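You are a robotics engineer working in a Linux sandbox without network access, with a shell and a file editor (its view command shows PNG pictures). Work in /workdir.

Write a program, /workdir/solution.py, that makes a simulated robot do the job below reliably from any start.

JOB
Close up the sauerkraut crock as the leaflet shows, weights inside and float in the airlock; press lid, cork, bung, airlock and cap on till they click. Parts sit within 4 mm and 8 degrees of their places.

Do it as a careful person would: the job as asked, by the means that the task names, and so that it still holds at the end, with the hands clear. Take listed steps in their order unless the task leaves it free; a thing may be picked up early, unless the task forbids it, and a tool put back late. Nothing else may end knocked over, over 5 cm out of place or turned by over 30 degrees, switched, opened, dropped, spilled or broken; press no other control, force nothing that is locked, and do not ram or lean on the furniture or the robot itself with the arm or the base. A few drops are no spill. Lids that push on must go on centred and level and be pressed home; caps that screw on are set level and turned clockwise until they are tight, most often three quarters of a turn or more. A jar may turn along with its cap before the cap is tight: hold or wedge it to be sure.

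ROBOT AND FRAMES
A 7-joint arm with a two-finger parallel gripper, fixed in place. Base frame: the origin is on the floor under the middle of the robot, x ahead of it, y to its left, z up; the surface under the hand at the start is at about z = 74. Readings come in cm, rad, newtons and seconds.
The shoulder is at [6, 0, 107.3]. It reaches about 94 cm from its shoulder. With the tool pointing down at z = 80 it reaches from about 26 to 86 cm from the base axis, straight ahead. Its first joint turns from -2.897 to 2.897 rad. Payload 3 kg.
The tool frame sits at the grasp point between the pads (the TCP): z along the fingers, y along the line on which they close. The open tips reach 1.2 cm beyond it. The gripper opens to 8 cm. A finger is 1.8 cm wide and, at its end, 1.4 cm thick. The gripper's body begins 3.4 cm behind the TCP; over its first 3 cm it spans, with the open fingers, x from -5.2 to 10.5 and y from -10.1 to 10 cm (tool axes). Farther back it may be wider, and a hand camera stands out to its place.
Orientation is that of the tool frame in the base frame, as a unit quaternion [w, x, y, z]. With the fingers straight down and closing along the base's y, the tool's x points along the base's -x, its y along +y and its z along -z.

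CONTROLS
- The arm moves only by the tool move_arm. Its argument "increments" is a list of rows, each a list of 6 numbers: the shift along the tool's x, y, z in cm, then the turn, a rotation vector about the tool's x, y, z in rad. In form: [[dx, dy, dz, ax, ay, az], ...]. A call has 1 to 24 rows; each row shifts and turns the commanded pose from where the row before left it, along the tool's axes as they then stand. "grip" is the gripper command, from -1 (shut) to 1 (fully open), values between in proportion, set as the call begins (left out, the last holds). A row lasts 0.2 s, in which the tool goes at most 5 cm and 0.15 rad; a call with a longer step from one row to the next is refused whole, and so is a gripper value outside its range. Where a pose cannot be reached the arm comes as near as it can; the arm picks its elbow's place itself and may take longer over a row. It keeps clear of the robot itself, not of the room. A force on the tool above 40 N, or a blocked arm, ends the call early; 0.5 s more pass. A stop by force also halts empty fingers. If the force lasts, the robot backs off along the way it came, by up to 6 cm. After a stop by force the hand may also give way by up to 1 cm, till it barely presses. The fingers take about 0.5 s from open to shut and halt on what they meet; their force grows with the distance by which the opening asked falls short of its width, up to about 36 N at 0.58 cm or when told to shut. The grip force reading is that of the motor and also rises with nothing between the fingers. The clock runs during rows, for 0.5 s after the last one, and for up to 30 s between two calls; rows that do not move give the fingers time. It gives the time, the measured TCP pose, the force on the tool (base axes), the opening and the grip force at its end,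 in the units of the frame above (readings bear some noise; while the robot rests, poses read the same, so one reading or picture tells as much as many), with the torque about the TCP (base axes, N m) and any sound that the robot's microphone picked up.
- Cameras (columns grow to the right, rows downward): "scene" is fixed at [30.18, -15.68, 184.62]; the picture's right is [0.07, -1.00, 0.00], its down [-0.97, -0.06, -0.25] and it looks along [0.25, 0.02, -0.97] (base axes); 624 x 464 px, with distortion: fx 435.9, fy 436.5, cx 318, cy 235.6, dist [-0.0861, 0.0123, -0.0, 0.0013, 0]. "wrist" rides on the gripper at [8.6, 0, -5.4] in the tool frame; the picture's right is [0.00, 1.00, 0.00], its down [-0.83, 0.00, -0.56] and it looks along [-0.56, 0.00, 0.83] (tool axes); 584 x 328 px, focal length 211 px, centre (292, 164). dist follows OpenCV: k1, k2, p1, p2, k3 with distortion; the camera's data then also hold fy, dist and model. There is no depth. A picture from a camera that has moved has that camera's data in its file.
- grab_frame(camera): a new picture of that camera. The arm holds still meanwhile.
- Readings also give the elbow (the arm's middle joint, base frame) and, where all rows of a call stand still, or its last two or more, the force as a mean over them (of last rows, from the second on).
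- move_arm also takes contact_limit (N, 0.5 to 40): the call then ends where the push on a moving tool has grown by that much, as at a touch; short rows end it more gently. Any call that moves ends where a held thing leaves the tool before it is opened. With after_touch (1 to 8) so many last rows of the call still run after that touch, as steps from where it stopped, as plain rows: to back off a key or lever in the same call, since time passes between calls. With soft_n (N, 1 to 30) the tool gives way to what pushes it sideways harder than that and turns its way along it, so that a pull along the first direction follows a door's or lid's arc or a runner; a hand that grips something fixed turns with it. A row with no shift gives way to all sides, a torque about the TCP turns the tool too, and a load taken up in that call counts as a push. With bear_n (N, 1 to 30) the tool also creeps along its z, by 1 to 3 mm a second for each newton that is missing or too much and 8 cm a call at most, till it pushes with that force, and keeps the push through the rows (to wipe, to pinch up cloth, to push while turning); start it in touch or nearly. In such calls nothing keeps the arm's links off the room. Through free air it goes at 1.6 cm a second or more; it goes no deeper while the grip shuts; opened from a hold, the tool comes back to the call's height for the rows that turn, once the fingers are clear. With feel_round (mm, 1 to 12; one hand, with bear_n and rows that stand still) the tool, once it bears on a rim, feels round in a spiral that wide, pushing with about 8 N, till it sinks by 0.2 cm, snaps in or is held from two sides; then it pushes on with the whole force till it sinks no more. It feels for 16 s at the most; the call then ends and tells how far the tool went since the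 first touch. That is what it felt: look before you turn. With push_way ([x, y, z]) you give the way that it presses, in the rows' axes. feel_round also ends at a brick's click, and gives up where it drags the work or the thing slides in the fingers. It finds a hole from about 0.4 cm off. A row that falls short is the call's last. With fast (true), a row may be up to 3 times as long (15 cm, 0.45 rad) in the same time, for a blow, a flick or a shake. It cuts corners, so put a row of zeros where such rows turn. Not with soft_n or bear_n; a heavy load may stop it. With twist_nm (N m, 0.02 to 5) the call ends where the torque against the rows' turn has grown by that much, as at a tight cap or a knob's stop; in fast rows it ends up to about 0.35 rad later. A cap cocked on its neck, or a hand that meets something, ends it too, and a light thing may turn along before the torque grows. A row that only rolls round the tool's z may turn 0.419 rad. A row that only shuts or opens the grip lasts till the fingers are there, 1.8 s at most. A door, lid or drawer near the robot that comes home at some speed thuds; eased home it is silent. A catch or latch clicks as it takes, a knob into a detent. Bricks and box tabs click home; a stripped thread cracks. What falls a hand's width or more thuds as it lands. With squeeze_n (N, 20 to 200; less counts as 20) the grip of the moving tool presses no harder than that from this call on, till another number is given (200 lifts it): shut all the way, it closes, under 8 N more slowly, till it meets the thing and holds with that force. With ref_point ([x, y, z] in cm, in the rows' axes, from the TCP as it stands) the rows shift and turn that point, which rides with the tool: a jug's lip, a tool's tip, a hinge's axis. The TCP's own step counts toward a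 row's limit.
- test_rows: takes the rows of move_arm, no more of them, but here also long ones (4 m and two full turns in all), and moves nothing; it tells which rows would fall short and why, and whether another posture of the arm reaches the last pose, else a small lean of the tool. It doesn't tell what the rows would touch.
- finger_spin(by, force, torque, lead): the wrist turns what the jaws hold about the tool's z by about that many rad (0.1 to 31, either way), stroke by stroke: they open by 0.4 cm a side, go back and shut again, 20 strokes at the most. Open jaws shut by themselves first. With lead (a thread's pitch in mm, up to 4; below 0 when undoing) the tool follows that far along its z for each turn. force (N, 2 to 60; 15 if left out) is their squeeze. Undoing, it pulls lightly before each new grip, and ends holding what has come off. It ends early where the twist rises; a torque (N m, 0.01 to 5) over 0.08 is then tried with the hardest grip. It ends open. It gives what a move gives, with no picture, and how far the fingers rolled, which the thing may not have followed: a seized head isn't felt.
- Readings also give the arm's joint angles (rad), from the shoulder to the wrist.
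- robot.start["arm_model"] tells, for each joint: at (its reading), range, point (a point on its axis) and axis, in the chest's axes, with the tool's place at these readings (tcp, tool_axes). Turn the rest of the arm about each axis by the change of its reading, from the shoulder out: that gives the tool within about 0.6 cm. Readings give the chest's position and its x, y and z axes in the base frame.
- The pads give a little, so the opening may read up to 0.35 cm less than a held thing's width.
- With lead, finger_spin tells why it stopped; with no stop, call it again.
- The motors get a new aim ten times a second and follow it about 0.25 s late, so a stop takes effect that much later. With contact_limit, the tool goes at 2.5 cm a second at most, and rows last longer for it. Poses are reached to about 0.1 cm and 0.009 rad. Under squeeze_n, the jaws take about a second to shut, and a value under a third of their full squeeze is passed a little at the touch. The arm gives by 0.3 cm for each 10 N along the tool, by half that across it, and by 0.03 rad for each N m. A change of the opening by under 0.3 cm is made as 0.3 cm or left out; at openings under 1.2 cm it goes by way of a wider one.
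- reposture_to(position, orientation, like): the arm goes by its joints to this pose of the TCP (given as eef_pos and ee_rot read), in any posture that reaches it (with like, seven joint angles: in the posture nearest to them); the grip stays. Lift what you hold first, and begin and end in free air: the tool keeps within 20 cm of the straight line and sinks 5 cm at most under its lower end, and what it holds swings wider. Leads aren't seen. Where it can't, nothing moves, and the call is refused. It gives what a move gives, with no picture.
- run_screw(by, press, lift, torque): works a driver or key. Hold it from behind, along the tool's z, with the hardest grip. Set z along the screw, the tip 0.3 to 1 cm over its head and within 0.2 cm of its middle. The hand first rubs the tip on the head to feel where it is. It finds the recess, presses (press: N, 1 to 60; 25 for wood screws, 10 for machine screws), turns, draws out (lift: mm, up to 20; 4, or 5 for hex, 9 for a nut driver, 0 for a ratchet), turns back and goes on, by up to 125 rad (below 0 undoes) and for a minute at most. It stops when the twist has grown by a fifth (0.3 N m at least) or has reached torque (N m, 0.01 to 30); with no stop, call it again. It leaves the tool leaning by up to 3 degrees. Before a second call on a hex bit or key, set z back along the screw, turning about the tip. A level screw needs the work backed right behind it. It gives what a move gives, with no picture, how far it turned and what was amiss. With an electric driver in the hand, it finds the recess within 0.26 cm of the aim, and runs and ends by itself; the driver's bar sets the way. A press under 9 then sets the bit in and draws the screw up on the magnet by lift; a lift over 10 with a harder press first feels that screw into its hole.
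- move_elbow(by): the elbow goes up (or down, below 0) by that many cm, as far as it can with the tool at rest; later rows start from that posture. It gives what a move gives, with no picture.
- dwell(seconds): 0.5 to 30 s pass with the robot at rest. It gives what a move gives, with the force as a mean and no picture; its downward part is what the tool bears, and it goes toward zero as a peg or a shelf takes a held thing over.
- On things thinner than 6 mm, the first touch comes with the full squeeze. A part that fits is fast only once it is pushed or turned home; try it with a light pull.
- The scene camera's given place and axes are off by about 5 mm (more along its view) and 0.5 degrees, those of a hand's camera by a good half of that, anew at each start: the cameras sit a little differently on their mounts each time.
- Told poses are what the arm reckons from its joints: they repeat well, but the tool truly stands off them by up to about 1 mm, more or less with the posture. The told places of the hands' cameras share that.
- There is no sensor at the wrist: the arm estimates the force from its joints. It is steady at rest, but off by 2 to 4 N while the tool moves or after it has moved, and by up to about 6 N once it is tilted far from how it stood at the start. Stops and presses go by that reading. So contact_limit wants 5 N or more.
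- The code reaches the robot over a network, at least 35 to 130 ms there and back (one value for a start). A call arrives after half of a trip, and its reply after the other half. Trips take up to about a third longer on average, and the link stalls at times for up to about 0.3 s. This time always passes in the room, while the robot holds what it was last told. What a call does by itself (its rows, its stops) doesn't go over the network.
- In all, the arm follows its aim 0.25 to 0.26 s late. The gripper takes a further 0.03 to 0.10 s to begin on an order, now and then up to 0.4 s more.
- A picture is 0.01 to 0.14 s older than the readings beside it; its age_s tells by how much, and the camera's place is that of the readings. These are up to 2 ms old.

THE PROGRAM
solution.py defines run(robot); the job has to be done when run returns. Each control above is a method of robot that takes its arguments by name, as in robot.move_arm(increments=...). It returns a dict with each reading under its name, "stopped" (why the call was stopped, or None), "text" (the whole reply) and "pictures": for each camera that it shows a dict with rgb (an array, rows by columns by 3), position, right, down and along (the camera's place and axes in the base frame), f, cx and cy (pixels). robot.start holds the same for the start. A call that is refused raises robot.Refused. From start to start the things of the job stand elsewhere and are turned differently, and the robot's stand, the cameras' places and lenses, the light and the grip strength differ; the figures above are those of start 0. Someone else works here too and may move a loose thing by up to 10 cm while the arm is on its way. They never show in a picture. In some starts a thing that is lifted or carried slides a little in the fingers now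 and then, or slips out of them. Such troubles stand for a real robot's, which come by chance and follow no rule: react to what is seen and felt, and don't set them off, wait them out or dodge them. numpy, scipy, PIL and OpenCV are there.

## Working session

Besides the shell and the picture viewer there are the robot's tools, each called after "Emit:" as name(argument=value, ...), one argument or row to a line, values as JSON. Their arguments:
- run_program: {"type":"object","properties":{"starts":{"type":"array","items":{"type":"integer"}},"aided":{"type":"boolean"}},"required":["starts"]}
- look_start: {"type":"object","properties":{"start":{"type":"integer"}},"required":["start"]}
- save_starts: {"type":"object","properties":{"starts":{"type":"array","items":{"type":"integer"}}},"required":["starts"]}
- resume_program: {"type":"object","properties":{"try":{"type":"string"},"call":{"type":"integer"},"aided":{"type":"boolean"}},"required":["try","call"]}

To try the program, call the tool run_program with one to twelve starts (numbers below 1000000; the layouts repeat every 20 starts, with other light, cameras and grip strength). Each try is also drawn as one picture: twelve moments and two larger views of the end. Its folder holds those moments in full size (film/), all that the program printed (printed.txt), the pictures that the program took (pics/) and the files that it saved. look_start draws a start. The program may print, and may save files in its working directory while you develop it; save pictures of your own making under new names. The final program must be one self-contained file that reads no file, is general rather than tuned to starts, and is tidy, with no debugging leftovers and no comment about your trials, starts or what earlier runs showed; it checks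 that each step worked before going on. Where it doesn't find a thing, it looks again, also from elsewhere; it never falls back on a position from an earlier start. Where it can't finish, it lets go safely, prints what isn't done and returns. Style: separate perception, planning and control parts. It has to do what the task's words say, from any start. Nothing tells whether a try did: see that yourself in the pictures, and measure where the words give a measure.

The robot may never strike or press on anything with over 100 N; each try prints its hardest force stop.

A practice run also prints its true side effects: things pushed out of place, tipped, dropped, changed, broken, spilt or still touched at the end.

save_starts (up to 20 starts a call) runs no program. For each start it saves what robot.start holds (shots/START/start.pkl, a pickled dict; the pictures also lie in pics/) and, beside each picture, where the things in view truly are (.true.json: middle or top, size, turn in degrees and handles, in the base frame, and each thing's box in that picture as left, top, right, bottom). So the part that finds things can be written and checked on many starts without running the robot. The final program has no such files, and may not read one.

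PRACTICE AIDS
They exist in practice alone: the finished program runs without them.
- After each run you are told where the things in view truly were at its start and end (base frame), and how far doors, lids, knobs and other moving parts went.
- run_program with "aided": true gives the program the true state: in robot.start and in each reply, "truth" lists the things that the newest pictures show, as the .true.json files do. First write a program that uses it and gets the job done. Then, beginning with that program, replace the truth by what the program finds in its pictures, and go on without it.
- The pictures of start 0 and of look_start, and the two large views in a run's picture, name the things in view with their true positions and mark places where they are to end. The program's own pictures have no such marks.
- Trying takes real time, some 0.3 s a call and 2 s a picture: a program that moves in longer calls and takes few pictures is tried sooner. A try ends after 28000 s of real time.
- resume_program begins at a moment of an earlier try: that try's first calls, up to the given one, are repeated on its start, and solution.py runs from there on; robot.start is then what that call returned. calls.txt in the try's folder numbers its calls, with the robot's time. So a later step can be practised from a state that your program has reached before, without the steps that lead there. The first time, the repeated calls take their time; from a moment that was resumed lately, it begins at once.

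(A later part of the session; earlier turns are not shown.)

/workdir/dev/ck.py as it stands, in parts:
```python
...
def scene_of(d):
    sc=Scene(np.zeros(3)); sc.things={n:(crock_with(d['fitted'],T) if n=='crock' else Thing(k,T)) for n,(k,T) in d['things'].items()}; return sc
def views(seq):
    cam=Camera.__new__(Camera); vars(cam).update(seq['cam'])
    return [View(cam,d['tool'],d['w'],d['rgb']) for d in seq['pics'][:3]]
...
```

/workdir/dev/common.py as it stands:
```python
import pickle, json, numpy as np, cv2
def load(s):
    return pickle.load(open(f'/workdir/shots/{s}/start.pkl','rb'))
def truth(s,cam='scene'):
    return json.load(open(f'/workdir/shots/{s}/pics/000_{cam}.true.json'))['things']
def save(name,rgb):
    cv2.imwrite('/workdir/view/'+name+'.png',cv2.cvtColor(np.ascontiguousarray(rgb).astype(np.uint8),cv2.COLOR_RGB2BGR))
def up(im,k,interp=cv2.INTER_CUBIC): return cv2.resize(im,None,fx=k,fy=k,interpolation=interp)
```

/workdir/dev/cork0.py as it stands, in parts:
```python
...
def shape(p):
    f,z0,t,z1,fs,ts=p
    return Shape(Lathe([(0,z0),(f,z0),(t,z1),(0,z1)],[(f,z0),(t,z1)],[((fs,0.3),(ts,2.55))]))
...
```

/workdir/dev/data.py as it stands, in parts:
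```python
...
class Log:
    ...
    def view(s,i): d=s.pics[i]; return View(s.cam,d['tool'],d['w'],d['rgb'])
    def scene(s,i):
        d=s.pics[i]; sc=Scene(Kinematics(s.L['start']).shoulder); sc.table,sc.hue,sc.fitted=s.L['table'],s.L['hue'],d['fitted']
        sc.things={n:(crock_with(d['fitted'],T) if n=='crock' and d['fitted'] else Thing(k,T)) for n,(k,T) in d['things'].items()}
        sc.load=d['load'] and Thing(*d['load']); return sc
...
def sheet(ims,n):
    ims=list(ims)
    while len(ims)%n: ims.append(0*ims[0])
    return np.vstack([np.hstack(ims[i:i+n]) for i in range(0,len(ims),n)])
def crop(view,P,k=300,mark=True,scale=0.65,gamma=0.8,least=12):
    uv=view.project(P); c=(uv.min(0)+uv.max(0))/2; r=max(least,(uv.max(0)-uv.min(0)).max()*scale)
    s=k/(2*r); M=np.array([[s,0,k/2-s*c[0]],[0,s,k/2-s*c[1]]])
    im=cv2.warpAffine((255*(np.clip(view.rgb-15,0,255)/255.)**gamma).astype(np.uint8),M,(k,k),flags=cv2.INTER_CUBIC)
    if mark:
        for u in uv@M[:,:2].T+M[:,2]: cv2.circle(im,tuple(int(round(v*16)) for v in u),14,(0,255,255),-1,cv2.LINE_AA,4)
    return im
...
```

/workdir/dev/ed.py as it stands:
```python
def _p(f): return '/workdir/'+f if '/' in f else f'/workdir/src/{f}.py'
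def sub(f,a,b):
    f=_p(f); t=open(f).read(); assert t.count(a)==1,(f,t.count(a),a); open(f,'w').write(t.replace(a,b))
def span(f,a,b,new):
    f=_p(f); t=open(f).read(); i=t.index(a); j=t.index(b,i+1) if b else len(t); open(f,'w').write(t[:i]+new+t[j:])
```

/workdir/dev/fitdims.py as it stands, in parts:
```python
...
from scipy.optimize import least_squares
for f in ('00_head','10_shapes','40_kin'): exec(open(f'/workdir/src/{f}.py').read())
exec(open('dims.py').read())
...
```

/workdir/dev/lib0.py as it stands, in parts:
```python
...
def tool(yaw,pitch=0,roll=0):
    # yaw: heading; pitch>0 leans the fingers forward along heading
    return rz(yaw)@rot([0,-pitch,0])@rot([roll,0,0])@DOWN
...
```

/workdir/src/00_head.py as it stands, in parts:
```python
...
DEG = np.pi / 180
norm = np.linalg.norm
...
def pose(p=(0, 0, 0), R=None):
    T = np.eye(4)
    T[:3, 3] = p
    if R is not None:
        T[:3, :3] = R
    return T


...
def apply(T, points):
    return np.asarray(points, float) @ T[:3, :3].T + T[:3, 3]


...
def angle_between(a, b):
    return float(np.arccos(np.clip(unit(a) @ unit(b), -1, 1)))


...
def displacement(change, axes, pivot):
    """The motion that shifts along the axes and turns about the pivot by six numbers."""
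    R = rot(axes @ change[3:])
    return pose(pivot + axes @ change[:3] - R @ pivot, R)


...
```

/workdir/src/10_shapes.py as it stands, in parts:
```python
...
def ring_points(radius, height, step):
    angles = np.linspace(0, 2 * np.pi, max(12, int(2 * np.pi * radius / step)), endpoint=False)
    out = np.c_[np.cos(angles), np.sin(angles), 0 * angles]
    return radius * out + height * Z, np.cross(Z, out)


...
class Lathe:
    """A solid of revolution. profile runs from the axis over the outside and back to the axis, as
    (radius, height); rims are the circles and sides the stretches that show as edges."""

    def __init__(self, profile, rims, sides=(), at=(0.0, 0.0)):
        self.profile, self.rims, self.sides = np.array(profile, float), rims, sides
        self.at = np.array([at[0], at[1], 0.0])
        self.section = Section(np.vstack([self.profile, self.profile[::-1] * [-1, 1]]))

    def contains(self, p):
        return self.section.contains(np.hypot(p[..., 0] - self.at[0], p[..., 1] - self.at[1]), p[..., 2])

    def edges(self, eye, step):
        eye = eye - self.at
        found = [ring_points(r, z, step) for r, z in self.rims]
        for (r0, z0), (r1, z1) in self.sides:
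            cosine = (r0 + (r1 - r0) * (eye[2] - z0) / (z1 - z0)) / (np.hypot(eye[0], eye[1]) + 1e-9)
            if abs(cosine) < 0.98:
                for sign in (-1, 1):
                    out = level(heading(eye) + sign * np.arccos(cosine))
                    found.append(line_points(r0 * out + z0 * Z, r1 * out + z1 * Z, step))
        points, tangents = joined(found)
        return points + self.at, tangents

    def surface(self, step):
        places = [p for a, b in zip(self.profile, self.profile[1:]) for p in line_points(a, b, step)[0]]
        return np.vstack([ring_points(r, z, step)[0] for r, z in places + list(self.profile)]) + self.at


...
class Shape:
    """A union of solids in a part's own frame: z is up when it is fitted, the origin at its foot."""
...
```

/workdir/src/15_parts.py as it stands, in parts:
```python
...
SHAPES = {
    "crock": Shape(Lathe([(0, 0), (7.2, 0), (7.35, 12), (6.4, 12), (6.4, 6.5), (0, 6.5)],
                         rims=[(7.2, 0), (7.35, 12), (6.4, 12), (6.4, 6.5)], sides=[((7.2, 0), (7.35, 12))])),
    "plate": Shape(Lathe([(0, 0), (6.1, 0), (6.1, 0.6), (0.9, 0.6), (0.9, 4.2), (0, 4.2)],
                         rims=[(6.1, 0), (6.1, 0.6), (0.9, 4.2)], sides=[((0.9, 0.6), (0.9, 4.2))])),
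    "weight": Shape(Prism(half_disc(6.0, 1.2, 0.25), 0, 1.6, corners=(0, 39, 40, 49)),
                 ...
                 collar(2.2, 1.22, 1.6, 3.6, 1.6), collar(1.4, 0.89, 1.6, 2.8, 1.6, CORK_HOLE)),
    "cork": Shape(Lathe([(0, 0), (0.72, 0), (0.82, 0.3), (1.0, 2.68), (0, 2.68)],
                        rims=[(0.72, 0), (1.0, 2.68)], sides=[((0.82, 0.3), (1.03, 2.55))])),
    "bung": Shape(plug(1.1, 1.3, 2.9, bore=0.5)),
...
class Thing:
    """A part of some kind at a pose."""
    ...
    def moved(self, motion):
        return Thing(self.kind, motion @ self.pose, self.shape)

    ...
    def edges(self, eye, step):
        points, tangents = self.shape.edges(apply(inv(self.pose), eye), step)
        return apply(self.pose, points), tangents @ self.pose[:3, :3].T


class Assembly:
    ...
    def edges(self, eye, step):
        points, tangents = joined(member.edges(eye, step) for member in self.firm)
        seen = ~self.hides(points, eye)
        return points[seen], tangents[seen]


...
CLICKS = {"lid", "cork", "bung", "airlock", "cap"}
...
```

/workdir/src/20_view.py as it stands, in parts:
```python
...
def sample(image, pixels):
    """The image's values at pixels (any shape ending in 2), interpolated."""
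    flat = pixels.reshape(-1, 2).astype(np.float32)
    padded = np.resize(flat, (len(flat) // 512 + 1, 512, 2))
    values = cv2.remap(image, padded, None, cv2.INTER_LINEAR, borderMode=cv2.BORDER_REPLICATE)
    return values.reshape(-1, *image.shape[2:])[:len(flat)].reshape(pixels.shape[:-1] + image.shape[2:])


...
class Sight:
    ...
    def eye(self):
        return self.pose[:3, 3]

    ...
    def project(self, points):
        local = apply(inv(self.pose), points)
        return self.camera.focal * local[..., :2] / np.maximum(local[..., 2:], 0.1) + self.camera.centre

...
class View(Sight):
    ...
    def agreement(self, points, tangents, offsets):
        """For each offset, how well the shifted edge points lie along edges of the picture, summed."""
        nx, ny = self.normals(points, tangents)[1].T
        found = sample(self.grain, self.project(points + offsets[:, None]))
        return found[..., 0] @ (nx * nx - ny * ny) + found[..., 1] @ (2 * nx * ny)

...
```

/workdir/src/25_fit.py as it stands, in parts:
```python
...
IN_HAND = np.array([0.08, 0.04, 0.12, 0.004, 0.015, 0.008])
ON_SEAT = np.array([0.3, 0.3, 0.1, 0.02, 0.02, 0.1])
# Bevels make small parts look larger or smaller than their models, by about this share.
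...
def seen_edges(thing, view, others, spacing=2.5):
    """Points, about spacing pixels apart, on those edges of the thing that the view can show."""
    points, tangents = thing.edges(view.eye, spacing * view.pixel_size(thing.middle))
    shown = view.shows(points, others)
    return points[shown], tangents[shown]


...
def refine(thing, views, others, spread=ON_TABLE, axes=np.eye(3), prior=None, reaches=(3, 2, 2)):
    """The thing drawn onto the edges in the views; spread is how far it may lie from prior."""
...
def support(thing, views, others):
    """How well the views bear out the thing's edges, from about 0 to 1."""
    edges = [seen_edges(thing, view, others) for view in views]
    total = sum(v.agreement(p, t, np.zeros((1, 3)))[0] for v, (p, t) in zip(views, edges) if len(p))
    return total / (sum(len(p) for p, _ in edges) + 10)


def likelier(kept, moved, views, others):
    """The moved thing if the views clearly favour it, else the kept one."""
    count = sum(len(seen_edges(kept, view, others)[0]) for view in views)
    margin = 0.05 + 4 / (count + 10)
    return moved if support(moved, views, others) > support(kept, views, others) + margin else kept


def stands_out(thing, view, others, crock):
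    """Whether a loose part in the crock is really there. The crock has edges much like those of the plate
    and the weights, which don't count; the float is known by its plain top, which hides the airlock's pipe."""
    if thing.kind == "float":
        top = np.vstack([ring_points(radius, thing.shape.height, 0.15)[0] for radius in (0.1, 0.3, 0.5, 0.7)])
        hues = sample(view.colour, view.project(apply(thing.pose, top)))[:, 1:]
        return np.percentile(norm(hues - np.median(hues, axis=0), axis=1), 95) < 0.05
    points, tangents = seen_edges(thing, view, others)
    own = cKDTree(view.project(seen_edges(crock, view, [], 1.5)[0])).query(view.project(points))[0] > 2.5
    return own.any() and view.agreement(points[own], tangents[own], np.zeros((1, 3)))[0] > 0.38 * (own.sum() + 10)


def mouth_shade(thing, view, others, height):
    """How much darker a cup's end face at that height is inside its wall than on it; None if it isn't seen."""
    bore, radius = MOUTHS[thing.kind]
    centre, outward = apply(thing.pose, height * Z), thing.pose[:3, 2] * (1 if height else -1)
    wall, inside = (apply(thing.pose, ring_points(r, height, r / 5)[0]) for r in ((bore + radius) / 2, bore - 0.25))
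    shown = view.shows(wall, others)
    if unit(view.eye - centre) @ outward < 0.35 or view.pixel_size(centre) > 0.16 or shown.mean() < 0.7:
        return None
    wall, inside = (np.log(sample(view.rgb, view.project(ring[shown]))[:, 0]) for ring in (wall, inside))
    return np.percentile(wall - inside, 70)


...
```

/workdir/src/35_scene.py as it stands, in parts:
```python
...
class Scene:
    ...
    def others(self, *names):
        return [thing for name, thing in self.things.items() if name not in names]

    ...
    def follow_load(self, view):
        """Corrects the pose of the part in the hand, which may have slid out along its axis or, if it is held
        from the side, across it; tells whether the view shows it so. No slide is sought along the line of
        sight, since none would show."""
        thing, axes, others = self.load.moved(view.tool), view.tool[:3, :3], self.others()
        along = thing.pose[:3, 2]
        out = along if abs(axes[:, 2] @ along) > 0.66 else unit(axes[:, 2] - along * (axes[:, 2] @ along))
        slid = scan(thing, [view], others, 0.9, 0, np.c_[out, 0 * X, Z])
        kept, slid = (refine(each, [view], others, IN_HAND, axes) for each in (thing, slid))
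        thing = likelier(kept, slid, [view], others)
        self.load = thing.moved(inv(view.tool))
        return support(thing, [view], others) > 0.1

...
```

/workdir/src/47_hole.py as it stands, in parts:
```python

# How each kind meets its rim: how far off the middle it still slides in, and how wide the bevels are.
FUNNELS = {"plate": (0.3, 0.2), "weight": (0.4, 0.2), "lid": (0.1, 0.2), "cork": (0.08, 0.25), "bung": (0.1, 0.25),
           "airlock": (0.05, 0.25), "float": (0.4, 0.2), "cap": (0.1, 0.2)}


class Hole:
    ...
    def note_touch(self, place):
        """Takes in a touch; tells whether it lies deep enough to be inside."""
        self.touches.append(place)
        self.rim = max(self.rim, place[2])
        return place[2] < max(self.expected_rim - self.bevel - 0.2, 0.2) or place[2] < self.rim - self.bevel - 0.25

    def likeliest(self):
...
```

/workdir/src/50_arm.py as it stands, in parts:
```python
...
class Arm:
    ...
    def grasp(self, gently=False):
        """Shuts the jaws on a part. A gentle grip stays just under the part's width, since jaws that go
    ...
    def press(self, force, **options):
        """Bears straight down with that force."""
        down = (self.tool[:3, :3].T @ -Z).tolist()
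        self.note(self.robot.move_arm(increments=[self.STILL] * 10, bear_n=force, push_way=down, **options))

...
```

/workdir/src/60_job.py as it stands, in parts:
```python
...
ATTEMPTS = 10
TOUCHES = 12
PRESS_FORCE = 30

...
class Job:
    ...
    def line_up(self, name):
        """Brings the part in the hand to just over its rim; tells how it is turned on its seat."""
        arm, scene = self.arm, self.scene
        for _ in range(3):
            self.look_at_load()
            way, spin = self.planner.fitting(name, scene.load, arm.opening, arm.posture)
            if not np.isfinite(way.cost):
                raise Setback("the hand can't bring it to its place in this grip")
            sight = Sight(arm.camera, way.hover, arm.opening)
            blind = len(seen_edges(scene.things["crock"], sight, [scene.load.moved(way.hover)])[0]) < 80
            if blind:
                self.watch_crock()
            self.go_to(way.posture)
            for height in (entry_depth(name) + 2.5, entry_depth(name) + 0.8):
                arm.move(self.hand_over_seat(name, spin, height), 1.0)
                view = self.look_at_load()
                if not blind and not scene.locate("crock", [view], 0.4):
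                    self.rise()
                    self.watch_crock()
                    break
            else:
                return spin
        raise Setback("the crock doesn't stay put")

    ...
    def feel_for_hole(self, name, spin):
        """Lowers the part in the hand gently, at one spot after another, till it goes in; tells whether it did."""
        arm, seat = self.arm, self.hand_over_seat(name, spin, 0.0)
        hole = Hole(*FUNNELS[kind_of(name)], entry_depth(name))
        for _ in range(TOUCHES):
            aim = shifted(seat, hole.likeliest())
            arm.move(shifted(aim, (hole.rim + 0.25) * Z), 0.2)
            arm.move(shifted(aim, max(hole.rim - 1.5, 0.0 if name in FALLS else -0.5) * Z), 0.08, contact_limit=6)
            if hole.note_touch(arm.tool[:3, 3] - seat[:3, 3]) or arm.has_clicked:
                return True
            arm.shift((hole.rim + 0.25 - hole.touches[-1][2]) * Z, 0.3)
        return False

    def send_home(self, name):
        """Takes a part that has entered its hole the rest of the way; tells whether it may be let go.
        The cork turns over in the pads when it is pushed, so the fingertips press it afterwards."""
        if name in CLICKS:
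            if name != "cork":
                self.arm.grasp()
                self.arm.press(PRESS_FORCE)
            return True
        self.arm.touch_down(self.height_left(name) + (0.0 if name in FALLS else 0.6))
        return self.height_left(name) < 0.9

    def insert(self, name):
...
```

```bash
cd /workdir/dev && cat > ck3.py <<'E'
from ck import *
for s in D:
    if len(s['pics'])<3: continue
    d,v=s['pics'][0],s['views'][0]; nom=Thing('cork',s['load'])
    if not d['truth'] or not s['pics'][2]['truth']: continue
    t0=np.degrees(angle_between(nom.moved(v.tool).pose[:3,2],Z))
    # rotation about tool y that gives the true tilt
    piv=apply(nom.pose,2.4*Z)
    def turned(a): return nom.moved(displacement(np.r_[0,0,0,0,a*DEG,0],np.eye(3),piv))
    A=np.arange(-15,15,.1); a=A[np.argmin([abs(np.degrees(angle_between(turned(x).moved(v.tool).pose[:3,2],Z))-d['truth']['tilt']) for x in A])]
    v3=s['views'][2]
    pred=np.degrees(angle_between(turned(a).moved(v3.tool).pose[:3,2],Z))
    e0=(turned(a).moved(v.tool).middle-d['truth']['centre'])@v.tool[:3,:3]
    e3=(turned(a).moved(v3.tool).middle-s['pics'][2]['truth']['centre'])@v3.tool[:3,:3]
    print(s['path'].split('/')[-1],'lean %.0f'%np.degrees(np.arccos(-s['load'][2,2])),'w',d['w'],'nom %.1f true %d pivot %.1f'%(t0,d['truth']['tilt'],a),'pred %.1f true %d'%(pred,s['pics'][2]['truth']['tilt']),e0.round(2),e3.round(2))
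E
python ck3.py
```

```text
025_start0 lean 70 w 1.95 nom 84.6 true 85 pivot -0.4 pred 3.1 true 3 [-0.02 -0.01 -0.04] [ 0.01 -0.01  0.01]
025_start1 lean 70 w 1.96 nom 85.2 true 85 pivot 0.2 pred 0.6 true 1 [ 0.02 -0.06 -0.04] [0.08 0.08 0.05]
025_start10 lean 60 w 1.97 nom 85.2 true 85 pivot 0.2 pred 0.1 true 2 [-0.08  0.08  0.1 ] [-0.03 -0.06 -0.11]
025_start11 lean 60 w 1.94 nom 85.3 true 86 pivot -0.7 pred 1.1 true 2 [-0.01  0.02  0.07] [ 0.14 -0.01  0.02]
025_start12 lean 70 w 1.95 nom 84.8 true 84 pivot 0.8 pred 0.6 true 3 [0.02 0.06 0.03] [0.09 0.07 0.04]
025_start4 lean 60 w 1.94 nom 84.9 true 85 pivot -0.1 pred 0.3 true 3 [-0.01  0.08  0.04] [-0.08  0.08 -0.01]
025_start6 lean 70 w 1.97 nom 85.0 true 85 pivot -0.0 pred 1.4 true 3 [0.02 0.1  0.05] [-0.03  0.07 -0.02]
025_start7 lean 70 w 1.96 nom 85.3 true 85 pivot 0.3 pred 3.5 true 4 [ 0.03  0.02 -0.03] [-0.03  0.08  0.03]
025_start8 lean 70 w 1.92 nom 85.0 true 85 pivot -0.0 pred 0.6 true 0 [ 0.01 -0.02  0.01] [ 0.15  0.04 -0.09]
025_start9 lean 70 w 1.95 nom 84.9 true 85 pivot -0.1 pred 1.0 true 1 [0.07 0.06 0.04] [ 0.04  0.08 -0.  ]
026_start1 lean 70 w 1.96 nom 84.9 true 85 pivot -0.1 pred 1.2 true 3 [ 0.03 -0.09  0.01] [0.1  0.01 0.02]
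026_start11 lean 60 w 1.98 nom 85.1 true 85 pivot 0.1 pred 0.4 true 1 [-0.02 -0.04  0.08] [ 0.07 -0.02  0.05]
026_start13 lean 70 w 1.98 nom 85.4 true 85 pivot -0.4 pred 0.4 true 0 [ 0.11 -0.01 -0.01] [ 0.02 -0.01 -0.1 ]
026_start14 lean 60 w 1.98 nom 85.5 true 85 pivot 0.5 pred 0.5 true 1 [-0.02 -0.02  0.03] [-0.03 -0.06 -0.  ]
026_start15 lean 70 w 1.97 nom 85.0 true 85 pivot -0.0 pred 1.5 true 1 [-0.07 -0.08  0.08] [-0.1   0.06 -0.02]
026_start16 lean 60 w 1.93 nom 85.1 true 86 pivot -0.9 pred 0.5 true 4 [ 0.05  0.05 -0.07] [-0.15  0.04 -0.16]
026_start17 lean 70 w 1.96 nom 85.0 true 85 pivot -0.0 pred 2.6 true 3 [ 0.11 -0.03 -0.02] [ 0.    0.12 -0.01]
026_start18 lean 70 w 1.95 nom 85.3 true 85 pivot 0.3 pred 0.1 true 1 [-0.03  0.   -0.  ] [0.01 0.03 0.01]
026_start19 lean 70 w 1.96 nom 85.1 true 85 pivot 0.1 pred 1.3 true 2 [-0.    0.04  0.01] [ 0.05 -0.03  0.08]
026_start3 lean 70 w 1.95 nom 85.1 true 85 pivot 0.1 pred 0.7 true 5 [-0.02 -0.16 -0.06] [ 0.15 -0.16  0.08]
030_start20 lean 70 w 1.97 nom 84.6 true 84 pivot 0.6 pred 0.4 true 0 [ 0.08 -0.06 -0.04] [ 0.03 -0.05 -0.05]
030_start21 lean 70 w 1.95 nom 84.6 true 85 pivot -0.4 pred 0.3 true 1 [ 0.02 -0.01  0.04] [ 0.04 -0.06  0.08]
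030_start22 lean 70 w 1.98 nom 85.2 true 85 pivot 0.2 pred 4.0 true 4 [-0.02 -0.07  0.02] [-0.05 -0.01  0.11]
030_start25 lean 71 w 1.96 nom 85.9 true 81 pivot 4.9 pred 6.0 true 6 [0.01 0.18 0.02] [-0.03  0.01  0.05]
030_start27 lean 70 w 1.97 nom 84.7 true 85 pivot -0.3 pred 2.4 true 3 [ 0.02  0.09 -0.01] [ 0.04  0.02 -0.02]
030_start28 lean 70 w 1.97 nom 84.4 true 84 pivot 0.4 pred 0.9 true 2 [ 0.12 -0.07  0.05] [ 0.05 -0.1   0.03]
030_start29 lean 70 w 1.99 nom 85.4 true 85 pivot 0.4 pred 0.7 true 1 [ 0.16 -0.08 -0.03] [ 0.01 -0.06  0.07]
030_start31 lean 60 w 1.97 nom 85.2 true 85 pivot 0.2 pred 0.3 true 1 [-0.03 -0.07 -0.01] [-0.01 -0.03 -0.01]
030_start36 lean 70 w 1.94 nom 85.5 true 85 pivot 0.5 pred 1.7 true 2 [ 0.   -0.03  0.01] [0.05 0.02 0.02]
031_start35 lean 70 w 1.95 nom 84.9 true 85 pivot -0.1 pred 0.9 true 4 [-0.03  0.04  0.04] [-0.   -0.08  0.23]
031_start40 lean 70 w 1.97 nom 84.7 true 84 pivot 0.7 pred 0.7 true 2 [ 0.06 -0.05 -0.04] [ 0.08  0.02 -0.08]
031_start41 lean 70 w 1.96 nom 84.7 true 85 pivot -0.3 pred 1.0 true 2 [-0.05 -0.09  0.06] [-0.06 -0.08 -0.01]
031_start42 lean 70 w 1.95 nom 85.2 true 85 pivot 0.2 pred 2.0 true 2 [0.02 0.03 0.  ] [0.03 0.07 0.08]
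031_start43 lean 70 w 1.98 nom 85.5 true 85 pivot 0.5 pred 0.8 true 1 [0.02 0.03 0.08] [ 0.1  -0.05  0.02]
031_start44 lean 60 w 1.94 nom 85.1 true 85 pivot 0.1 pred 0.4 true 1 [0.03 0.03 0.04] [-0.04  0.01 -0.03]
031_start45 lean 70 w 1.98 nom 85.5 true 86 pivot -0.5 pred 1.6 true 2 [-0.07  0.02  0.02] [0.02 0.03 0.07]
031_start46 lean 70 w 1.96 nom 84.4 true 84 pivot 0.4 pred 2.4 true 3 [-0.01 -0.01 -0.01] [-0.    0.02  0.04]
031_start47 lean 70 w 2.0 nom 84.9 true 85 pivot -0.1 pred 3.2 true 3 [ 0.02 -0.1   0.03] [-0.02  0.04 -0.09]
031_start48 lean 70 w 1.98 nom 84.8 true 85 pivot -0.2 pred 1.5 true 3 [-0.04  0.01 -0.01] [-0.04 -0.08 -0.01]
031_start49 lean 70 w 1.94 nom 84.9 true 84 pivot 0.9 pred 1.0 true 3 [ 0.07 -0.01  0.06] [-0.24  0.07  0.09]
031_start50 lean 60 w 1.98 nom 85.0 true 85 pivot -0.0 pred 0.0 true 1 [0.01 0.01 0.  ] [0.07 0.03 0.04]
```

```bash
cd /workdir/dev && cat > ck2.py <<'E'
from ck import *
import ck
def run(label,follow,verbose=False):
    E=[]
    for s in D:
        if len(s['pics'])<3: continue
        load=Thing('cork',s['load']); side=[]
        for k,(d,v) in enumerate(zip(s['pics'],s['views'])):
            sc=scene_of(d); sc.load=load
            if follow: follow(sc,v)
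            load=sc.load; side.append(np.degrees(load.pose[1,2]))
        th=load.moved(v.tool); t=d['truth']
        if not t: continue
        e=th.middle-t['centre']; y=v.tool[:3,1]; p=np.cross(y,Z)
        E.append((e@p,e@y,e[2],np.degrees(angle_between(th.pose[:3,2],Z))-t['tilt'],support(th,[v],sc.others())))
        if verbose: print(s['path'].split('/')[-1],np.round(side,1),t['tilt'],np.round(E[-1],2))
    E=np.array(E); print(label,'mean',E.mean(0),'sd',E.std(0),'max',np.abs(E).max(0)[:4],'minsup %.2f'%E[:,4].min())
f=lambda sc,v:sc.follow_load(v)
if __name__=='__main__':
  run('current',f)
  IN_HAND[:]=[0.08,0.07,0.12,0.015,0.003,0.04]
  run('old model',f)
  for r0,z0,rt in ((0.8,0.12,1.0),(0.8,0.0,1.0),(0.85,0.1,1.0),(0.85,0.2,1.0),(0.9,0.1,1.0)):
    SHAPES['cork']=Shape(Lathe([(0,0),(0.72,0),(r0,z0),(1.03,2.55),(rt,2.68),(0,2.68)],rims=[(r0,z0),(rt,2.68)],sides=[((r0,z0),(1.03,2.55))]))
    run(f'new {r0} {z0} {rt}',f,r0==0.85 and z0==0.1)
E
python ck2.py
```

```text
current mean [-0.038 -0.007 -0.001 -1.488  0.5  ] sd [0.075 0.07  0.072 1.272 0.084] max [0.191 0.238 0.248 4.389] minsup 0.33
old model mean [-0.009 -0.     0.003 -0.129  0.518] sd [0.069 0.08  0.07  1.479 0.082] max [0.13  0.229 0.248 3.574] minsup 0.32
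new 0.8 0.12 1.0 mean [ 0.007 -0.004  0.005  0.139  0.514] sd [0.076 0.078 0.071 1.705 0.08 ] max [0.249 0.225 0.247 5.243] minsup 0.37
new 0.8 0.0 1.0 mean [ 0.     0.001  0.003 -0.034  0.513] sd [0.058 0.07  0.072 1.75  0.088] max [0.128 0.222 0.248 4.71 ] minsup 0.34
025_start0 [-0.2 -1.7 -1.8] 3 [-0.03  0.01  0.01  0.15  0.56]
025_start1 [-0.3 -1.1 -1.3] 1 [-0.05  0.07  0.06  0.62  0.6 ]
025_start10 [-0.   0.   0.1] 2 [ 0.11 -0.07  0.06 -1.75  0.39]
025_start11 [0.  0.  0.2] 2 [-0.08 -0.01  0.12 -1.58  0.54]
025_start12 [1.6 3.3 2.3] 3 [ 0.07 -0.    0.08 -0.52  0.55]
025_start4 [0.  0.1 0. ] 3 [ 0.1   0.09 -0.05 -2.77  0.43]
025_start6 [1.3 1.  1.7] 3 [ 0.02  0.01 -0.02 -0.95  0.67]
025_start7 [2.8 3.5 2.9] 4 [ 0.03  0.07 -0.03  0.65  0.62]
025_start8 [-0.6 -0.5 -0.3] 0 [-0.1   0.06 -0.12  0.28  0.31]
025_start9 [-2.1 -1.4 -1.7] 1 [0.1  0.06 0.05 1.49 0.48]
026_start1 [ 0.8 -0.3 -1.8] 3 [-0.02  0.05  0.09 -0.88  0.72]
026_start11 [-0.  -0.1 -0.1] 1 [-0.05 -0.02  0.04 -0.53  0.51]
026_start13 [-1.   0.2  0.5] 0 [-0.08 -0.01 -0.    0.78  0.37]
026_start14 [0.1 0.1 0. ] 1 [-0.01 -0.06 -0.01 -0.84  0.45]
026_start15 [-0.6 -0.4  1.8] 1 [ 0.03 -0.02 -0.08  0.96  0.59]
026_start16 [ 0.  -0.1 -0.1] 4 [ 0.06  0.05 -0.08 -3.57  0.4 ]
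026_start17 [ 0.1 -0.6  1.5] 3 [ 0.74 -0.01  0.04 -0.08  0.53]
026_start18 [-0.7 -0.1  1.2] 1 [0.   0.05 0.01 0.72 0.39]
026_start19 [-0.3 -0.9 -1.1] 2 [-0.07  0.01  0.03  0.05  0.63]
026_start3 [-3.5 -5.3 -5. ] 5 [-0.09 -0.07  0.1  -0.04  0.5 ]
030_start20 [-1.2 -0.6 -0.4] 0 [ 0.03 -0.05  0.05  0.43  0.57]
030_start21 [ 0.2 -1.7 -1.7] 1 [-0.04 -0.09  0.01  0.43  0.55]
030_start22 [-0.6 -0.8  1.3] 4 [-0.1  -0.08 -0.08  0.18  0.57]
030_start25 [-0.5 -1.1 -2.2] 6 [ 0.06  0.09 -0.05 -3.55  0.44]
030_start27 [1.8 2.  1.9] 3 [ 0.    0.    0.05 -0.15  0.61]
030_start28 [-2.  -2.4 -3.3] 2 [-0.1  -0.03  0.04  1.27  0.58]
030_start29 [-0.4 -0.5 -0.2] 1 [-0.08 -0.06 -0.02  0.17  0.41]
030_start31 [0.1 0.5 1. ] 1 [ 0.04  0.    0.01 -0.18  0.45]
030_start36 [ 0.3 -1.6 -4.2] 2 [-0.03  0.07  0.04  2.64  0.47]
031_start35 [1.  0.6 1.1] 4 [ 0.02 -0.08 -0.08 -2.93  0.46]
031_start40 [0.3 2.2 1.5] 2 [ 0.09 -0.01  0.1  -0.38  0.45]
031_start41 [-1.2 -2.6 -2.9] 2 [-0.   -0.08 -0.06  0.97  0.67]
031_start42 [1.2 2.1 2.5] 2 [-0.03  0.03  0.01  0.7   0.57]
031_start43 [0.5 0.6 2.2] 1 [-0.02 -0.06  0.09  1.61  0.38]
031_start44 [-0.  -0.1 -0.8] 1 [ 0.07 -0.03 -0.01 -0.21  0.38]
031_start45 [-0.7  0.5  0.4] 2 [-0.08  0.02 -0.   -0.01  0.31]
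031_start46 [-0.3  0.5 -1.1] 3 [-0.01  0.   -0.02  0.    0.64]
031_start47 [-0.5  0.6  1.8] 3 [0.05 0.02 0.01 0.47 0.54]
031_start48 [-2.1 -3.2 -2.6] 3 [-0.   -0.05 -0.03 -0.19  0.51]
031_start49 [-0.4 -1.   0.1] 3 [-0.03  0.05 -0.25 -1.3   0.57]
031_start50 [0.1 0.2 0.3] 1 [-0.05  0.02  0.07 -0.89  0.43]
new 0.85 0.1 1.0 mean [ 0.011 -0.001  0.004 -0.213  0.508] sd [0.13  0.051 0.07  1.302 0.099] max [0.741 0.095 0.253 3.574] minsup 0.31
new 0.85 0.2 1.0 mean [-0.005  0.005  0.003 -0.175  0.511] sd [0.06  0.061 0.072 1.262 0.093] max [0.113 0.159 0.258 3.574] minsup 0.31
new 0.9 0.1 1.0 mean [-0.015  0.001  0.001 -0.364  0.499] sd [0.06  0.056 0.07  1.284 0.103] max [0.106 0.143 0.25  3.574] minsup 0.18
```

```bash
cd /workdir/dev && cat > a.py <<'E'
from ck import *
ims=[]
for s in D:
    n=s['path'].split('/')[-1]
    if n in('025_start8','026_start13'):
        print(s['pics'][0]['truth'])
        for k in (0,2):
            v=s['views'][k]; th=Thing('cork',s['pics'][2]['load']).moved(v.tool)
            ims.append(crop(v,th.points,400,mark=False,scale=0.62))
L=Log('031_start48'); v=L.view(41); th=L.scene(41).load.moved(v.tool)
ims.append(crop(v,th.points+[0,-0.4,-0.4],400,mark=False,scale=0.9))
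for p in ('031_start40','031_start42','031_start43','031_start45'):
    L=Log(p); i=[k for k,d in enumerate(L.pics) if d['load'] and d['load'][0]=='cork'][0]-1
    v=L.view(i); th=L.scene(i).things['cork']; ims.append(crop(v,th.points,400,mark=False,scale=0.62))
save('t',sheet(ims,3))
E
python a.py
```

```text
{'name': 'cork', 'centre': [54.7, 28.9, 93.1], 'size': [2.1, 2.1, 2.7], 'yaw': -7.0, 'tilt': 80, 'foot_top_z': [91.8, 94.4]}Traceback (most recent call last):
  File "/workdir/dev/a.py", line 8, in <module>
    v=s['views'][k]; th=Thing('cork',s['pics'][2]['load']).moved(v.tool)
                                     ~~~~~~~~~^^^
IndexError: list index out of range
```

View /workdir/view/t.png

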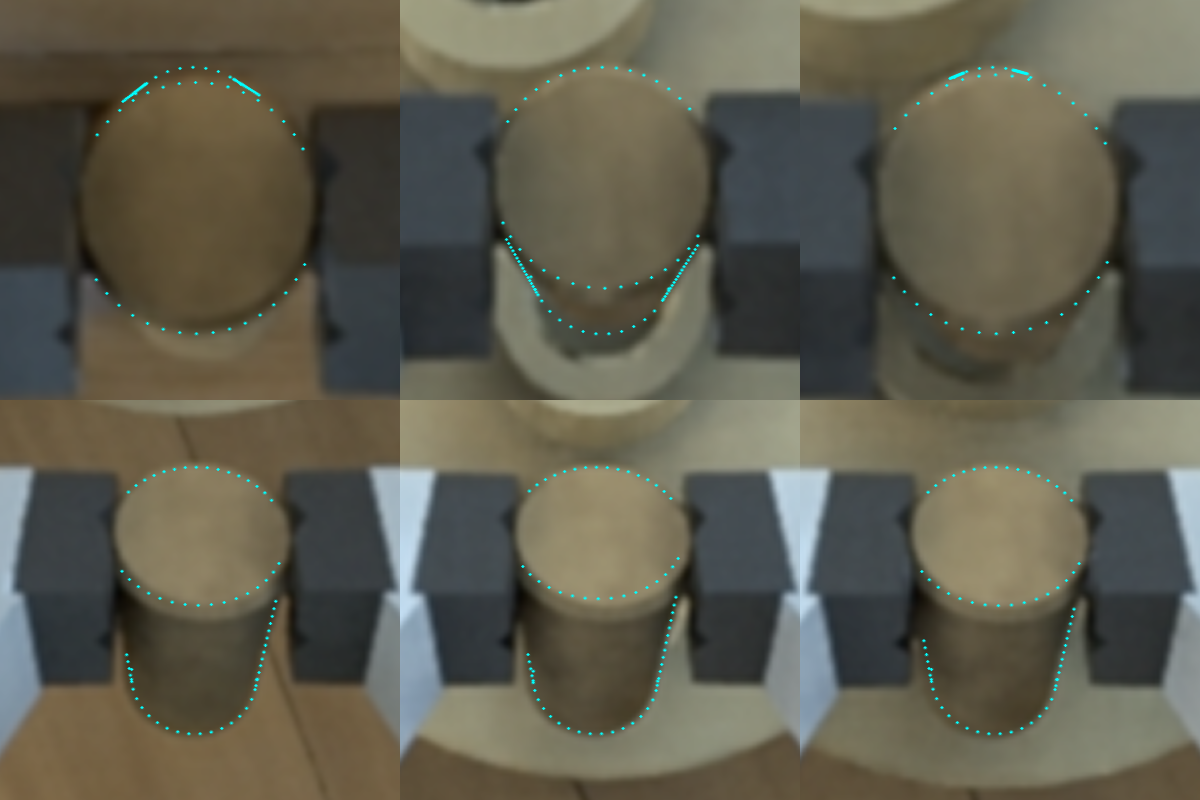

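```bash
cd /workdir/dev && sed -i "s/if n in('025_start8','026_start13'):/if n in('025_start8','026_start13') and len(s['pics'])>2:/" a.py && python a.py
```

```text
{'name': 'cork', 'centre': [56.3, 21.3, 93.2], 'size': [2.1, 2.1, 2.7], 'yaw': 12.0, 'tilt': 85, 'foot_top_z': [91.8, 94.6]}
{'name': 'cork', 'centre': [59.3, 13.1, 81.8], 'size': [2.1, 2.1, 2.7], 'yaw': -113.0, 'tilt': 85, 'foot_top_z': [80.7, 83.0]}
```

View /workdir/view/t.png

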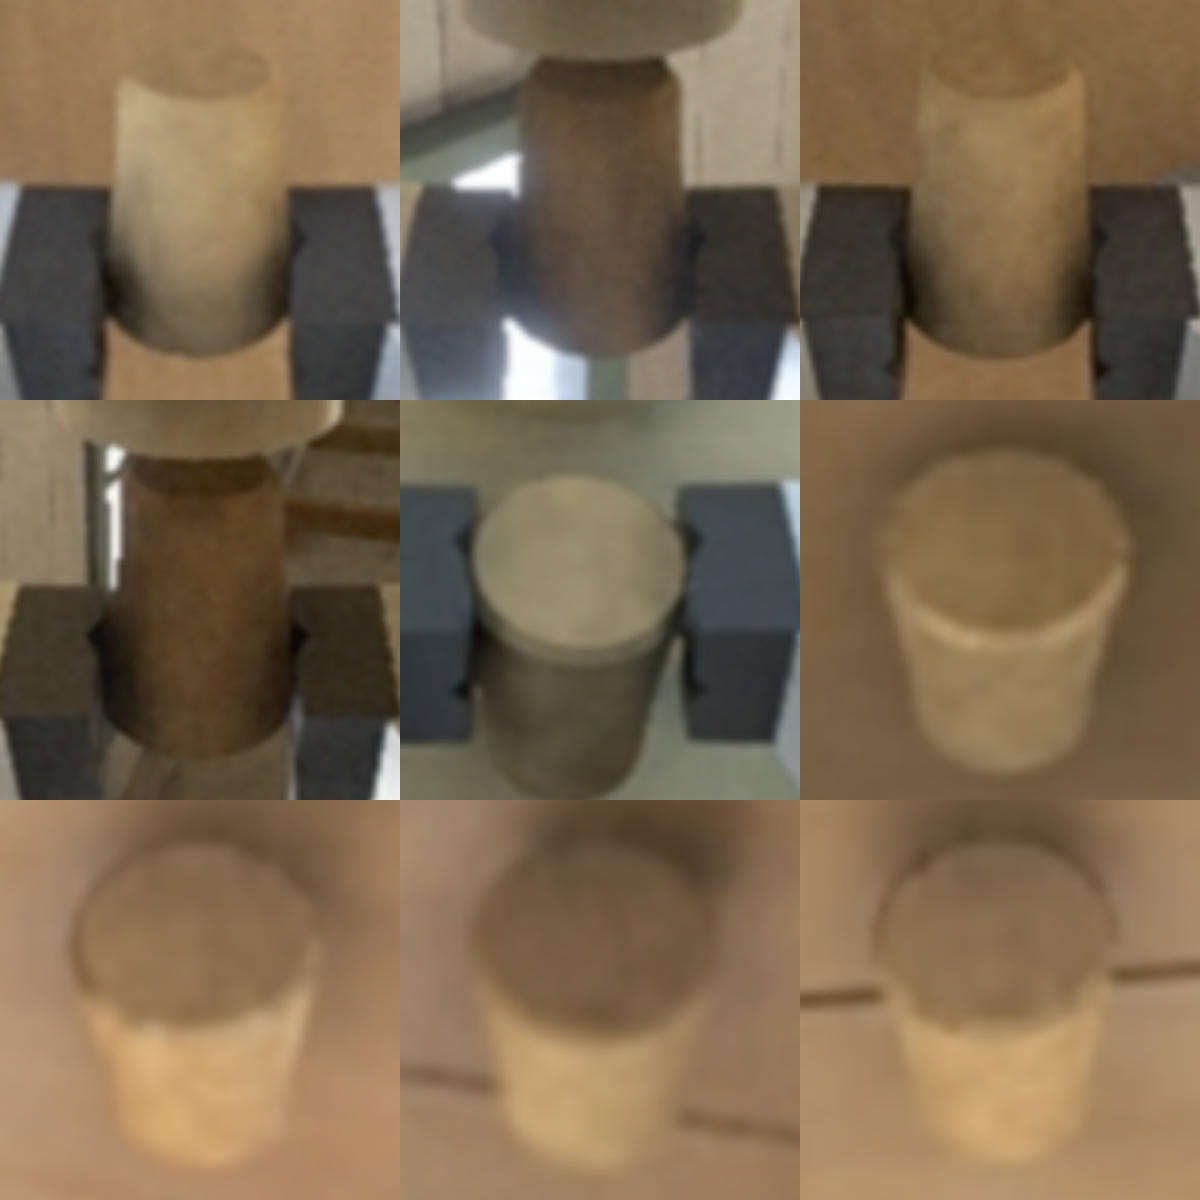

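```bash
cd /workdir/dev && cat > /tmp/e.py <<'E'
import sys; sys.path.insert(0,'/workdir/dev')
from ed import *
S='10_shapes'
sub(S,'''    (radius, height); rims are the circles and sides the stretches that show as edges."""

    def __init__(self, profile, rims, sides=(), at=(0.0, 0.0)):
        self.profile, self.rims, self.sides = np.array(profile, float), rims, sides
''','''    (radius, height); rims are the circles and sides the stretches that show as edges. The circle between
    a chamfer at the foot and the side above it shows only where the chamfer is hidden."""

    def __init__(self, profile, rims, sides=(), at=(0.0, 0.0), is_chamfered=False):
        self.profile, self.rims, self.sides, self.is_chamfered = np.array(profile, float), rims, sides, is_chamfered
''')
sub(S,'''        for (r0, z0), (r1, z1) in self.sides:
''','''        if self.is_chamfered:
            (r0, z0), (r1, z1) = self.profile[1:3]
            points, tangents = ring_points(r1, z1, step)
            outward = points * [1, 1, 0] / r1 * (z1 - z0) - (r1 - r0) * Z
            averted = np.sum(outward * (eye - points), axis=1) < 0
            found.append((points[averted], tangents[averted]))
        for (r0, z0), (r1, z1) in self.sides:
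''')
sub('15_parts','''    "cork": Shape(Lathe([(0, 0), (0.72, 0), (0.82, 0.3), (1.0, 2.68), (0, 2.68)],
                        rims=[(0.72, 0), (1.0, 2.68)], sides=[((0.82, 0.3), (1.03, 2.55))])),''',
'''    "cork": Shape(Lathe([(0, 0), (0.72, 0), (0.85, 0.25), (1.0, 2.68), (0, 2.68)],
                        rims=[(0.72, 0), (1.0, 2.68)], sides=[((0.85, 0.25), (1.03, 2.55))], is_chamfered=True)),''')
E
python /tmp/e.py; cat > ck4.py <<'E'
from ck2 import *
for rz,ry in ((0.04,0.07),(0.025,0.07),(0.04,0.04)):
  IN_HAND[:]=[0.08,ry,0.12,rz*0.4,0.003,rz]
  for r1,z1 in ((0.82,0.3),(0.85,0.25),(0.85,0.15),(0.88,0.25)):
    SHAPES['cork']=Shape(Lathe([(0,0),(0.72,0),(r1,z1),(1.0,2.68),(0,2.68)],rims=[(0.72,0),(1.0,2.68)],sides=[((r1,z1),(1.03,2.55))],is_chamfered=True))
    run(f'{rz} {ry} | {r1} {z1}',f)
E
python ck4.py
```

```text
0.04 0.07 | 0.82 0.3 mean [-0.006 -0.006  0.004 -0.103  0.516] sd [0.064 0.077 0.07  1.668 0.092] max [0.125 0.223 0.249 5.23 ] minsup 0.26
0.04 0.07 | 0.85 0.25 mean [ 0.017  0.001  0.005 -0.17   0.509] sd [0.134 0.054 0.071 1.263 0.091] max [0.776 0.1   0.253 3.573] minsup 0.26
0.04 0.07 | 0.85 0.15 mean [ 0.013 -0.002  0.004 -0.261  0.51 ] sd [0.127 0.052 0.071 1.227 0.098] max [0.728 0.097 0.253 3.573] minsup 0.26
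0.04 0.07 | 0.88 0.25 mean [-0.007  0.004  0.002 -0.372  0.513] sd [0.058 0.053 0.071 1.284 0.096] max [0.106 0.111 0.253 4.177] minsup 0.26
0.025 0.07 | 0.82 0.3 mean [-0.003 -0.001  0.003 -0.449  0.518] sd [0.077 0.072 0.071 1.255 0.083] max [0.244 0.222 0.252 3.548] minsup 0.36
0.025 0.07 | 0.85 0.25 mean [ 0.014 -0.004  0.004 -0.498  0.514] sd [0.135 0.051 0.071 1.081 0.092] max [0.775 0.104 0.254 3.548] minsup 0.30
0.025 0.07 | 0.85 0.15 mean [ 0.009 -0.     0.004 -0.464  0.517] sd [0.126 0.055 0.071 1.137 0.09 ] max [0.707 0.141 0.253 3.548] minsup 0.30
0.025 0.07 | 0.88 0.25 mean [-0.008  0.002  0.002 -0.638  0.52 ] sd [0.057 0.06  0.071 1.181 0.093] max [0.106 0.139 0.256 4.37 ] minsup 0.36
0.04 0.04 | 0.82 0.3 mean [-0.002 -0.001  0.004 -0.26   0.522] sd [0.076 0.071 0.07  1.371 0.084] max [0.247 0.221 0.249 3.526] minsup 0.36
0.04 0.04 | 0.85 0.25 mean [ 0.012  0.001  0.005 -0.176  0.514] sd [0.134 0.057 0.072 1.225 0.085] max [0.763 0.149 0.257 3.526] minsup 0.37
0.04 0.04 | 0.85 0.15 mean [ 0.012  0.     0.004 -0.261  0.512] sd [0.127 0.052 0.071 1.232 0.091] max [0.721 0.089 0.252 3.526] minsup 0.30
0.04 0.04 | 0.88 0.25 mean [-0.008  0.005  0.003 -0.445  0.514] sd [0.059 0.052 0.071 1.289 0.094] max [0.106 0.109 0.255 4.497] minsup 0.33
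```

```bash
cd /workdir/dev && cat > ck4.py <<'E'
from ck2 import *
import data
IN_HAND[:]=[0.08,0.06,0.12,0.013,0.003,0.033]
SHAPES['cork']=Shape(Lathe([(0,0),(0.72,0),(.86,.25),(1.0,2.68),(0,2.68)],rims=[(0.72,0),(1.0,2.68)],sides=[((.86,.25),(1.03,2.55))],is_chamfered=True))
old=data.likelier
def lk(kept,moved,views,others):
    r=old(kept,moved,views,others)
    d=norm(kept.middle-moved.middle)
    if d>0.15 and support(moved,views,others)>support(kept,views,others): print('  %.2f apart, sup %.2f vs %.2f, n %d'%(d,support(kept,views,others),support(moved,views,others),len(seen_edges(kept,views[0],others)[0])),r is moved)
    return r
data.likelier=lk
run('x',f)
E
python ck4.py
```

```text
  0.75 apart, sup 0.46 vs 0.70, n 64 True
  0.87 apart, sup 0.54 vs 0.58, n 80 False
  0.71 apart, sup 0.55 vs 0.58, n 81 False
  0.20 apart, sup 0.47 vs 0.49, n 81 False
  0.23 apart, sup 0.39 vs 0.45, n 72 False
  0.75 apart, sup 0.34 vs 0.57, n 79 True
  0.75 apart, sup 0.16 vs 0.60, n 75 True
x mean [ 0.012 -0.001  0.004 -0.332  0.509] sd [0.124 0.056 0.072 1.21  0.098] max [0.699 0.151 0.256 3.555] minsup 0.26
```

```bash
cd /workdir/dev && cat >> ck4.py <<'E'
ims=[]
def lk2(kept,moved,views,others):
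    r=old(kept,moved,views,others)
    if norm(kept.middle-moved.middle)>0.5 and support(moved,views,others)>support(kept,views,others):
        for t in (kept,moved): ims.append(crop(views[0],seen_edges(t,views[0],others)[0],240,scale=1.1))
    return r
data.likelier=lk2
run('x',f)
save('t',sheet(ims,4))
E
python ck4.py >/dev/null
```

```text
(no output)
```

View /workdir/view/t.png

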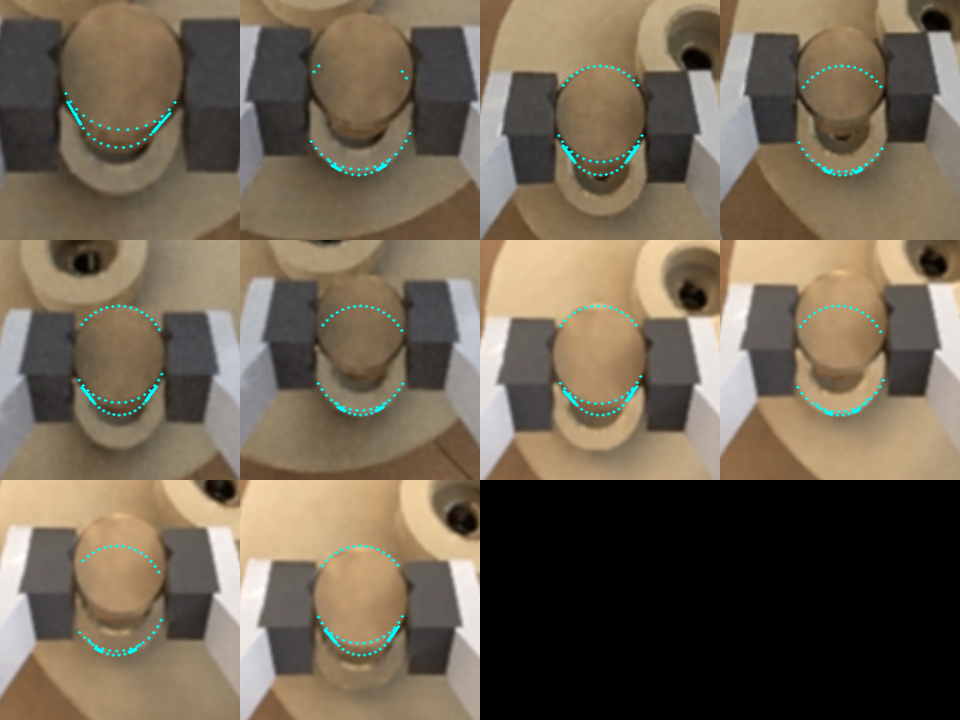

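```bash
cd /workdir/dev && cat > /tmp/e.py <<'E'
import sys; sys.path.insert(0,'/workdir/dev')
from ed import *
sub('15_parts','''(0.72, 0), (0.85, 0.25), (1.0, 2.68), (0, 2.68)],
                        rims=[(0.72, 0), (1.0, 2.68)], sides=[((0.85, 0.25),''','''(0.72, 0), (0.86, 0.25), (1.0, 2.68), (0, 2.68)],
                        rims=[(0.72, 0), (1.0, 2.68)], sides=[((0.86, 0.25),''')
F='25_fit'
sub(F,'''ON_SEAT =''','''BY_THE_HEAD = np.array([0.08, 0.06, 0.12, 0.013, 0.003, 0.033])  # the jaws don't straighten the tapered cork
ON_SEAT =''')
span(F,'def stands_out(','def mouth_shade(','''def own_support(thing, view, others, crock):
    """The support from those of a thing's edges that don't run along the crock's."""
    points, tangents = seen_edges(thing, view, others)
    own = cKDTree(view.project(seen_edges(crock, view, [], 1.5)[0])).query(view.project(points))[0] > 2.5
    return view.agreement(points[own], tangents[own], np.zeros((1, 3)))[0] / (own.sum() + 10) if own.any() else 0.0


def stands_out(thing, view, others, crock):
    """Whether a loose part is really in the crock. The float is known by its plain top, which hides the
    airlock's pipe."""
    if thing.kind != "float":
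        return own_support(thing, view, others, crock) > 0.38
    top = np.vstack([ring_points(radius, thing.shape.height, 0.15)[0] for radius in (0.1, 0.3, 0.5, 0.7)])
    hues = sample(view.colour, view.project(apply(thing.pose, top)))[:, 1:]
    return np.percentile(norm(hues - np.median(hues, axis=0), axis=1), 95) < 0.05


''')
sub('35_scene','''        kept, slid = (refine(each, [view], others, IN_HAND, axes) for each in (thing, slid))
        thing = likelier(kept, slid, [view], others)
''','''        spread = BY_THE_HEAD if thing.kind == "cork" else IN_HAND
        kept, slid = (refine(each, [view], others, spread, axes) for each in (thing, slid))
        thing = max(kept, likelier(kept, slid, [view], others),
                    key=lambda each: own_support(each, view, others, self.things["crock"]))
''')
H='47_hole'
sub(H,'''# How each kind meets its rim: how far off the middle it still slides in, and how wide the bevels are.
FUNNELS = {"plate": (0.3, 0.2), "weight": (0.4, 0.2), "lid": (0.1, 0.2), "cork": (0.08, 0.25), "bung": (0.1, 0.25),
''','''# How each kind meets its rim: how far off the middle it still slides in, and how wide the bevels are.
# The cork gives way in the pads, so that its bevel can't be felt.
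FUNNELS = {"plate": (0.3, 0.2), "weight": (0.4, 0.2), "lid": (0.1, 0.2), "cork": (0.2, 0.0), "bung": (0.1, 0.25),
''')
sub(H,'''        return place[2] < max(self.expected_rim - self.bevel - 0.2, 0.2) or place[2] < self.rim - self.bevel - 0.25
''','''        return place[2] < max(self.expected_rim - 0.43, self.rim - 0.48, 0.2)
''')
J='60_job'
sub(J,'''TOUCHES = 12
''','''TOUCHES, CORK_TOUCHES = 12, 4
''')
sub(J,'''        for _ in range(TOUCHES):
''','''        if name in CLICKS:
            arm.grasp()
        for _ in range(CORK_TOUCHES if name == "cork" else TOUCHES):
''')
sub(J,'''                self.arm.grasp()
                self.arm.press(PRESS_FORCE)
''','''                self.arm.press(PRESS_FORCE)
''')
sub(J,'''        for _ in range(3):
            if self.feel_for_hole(''','''        """Puts the part in the hand in its place. Each miss turns the cork a little, so it is soon taken anew."""
        for _ in range(1 if name == "cork" else 3):
            if self.feel_for_hole(''')
E
python /tmp/e.py; cat > ck4.py <<'E'
from ck2 import *
run('x',f)
E
python ck4.py; grep -n "rim" ../runs/03[01]*/trace.txt | grep note_touch | awk '{print $(NF-2),$(NF-1),$NF, $(NF-3)}' | sort | awk '{k=$2" "$3; gsub(/\]/,"",$4); if(!(k in mn)||$4+0<mn[k])mn[k]=$4+0; if(!(k in mx)||$4+0>mx[k])mx[k]=$4+0; n[k]++} END{for(k in n)print k,n[k],mn[k],mx[k]}' | sort
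```

```text
x mean [-0.004  0.001  0.004 -0.326  0.512] sd [0.059 0.06  0.072 1.21  0.098] max [0.111 0.151 0.257 3.555] minsup 0.26
0.80 False 31 0 2.66
0.80 True 22 0 2.13
0.85 False 1 0.78 0.78
0.85 True 20 0 0.24
0.95 False 33 0 0.93
0.95 True 21 0 0.47
1.45 True 20 0.11 0.25
1.75 False 8 1.43 1.52
1.75 True 20 0 1.26
1.80 True 20 0.15 0.35
5.10 True 44 0 3.66
5.60 True 21 0 4.12
```

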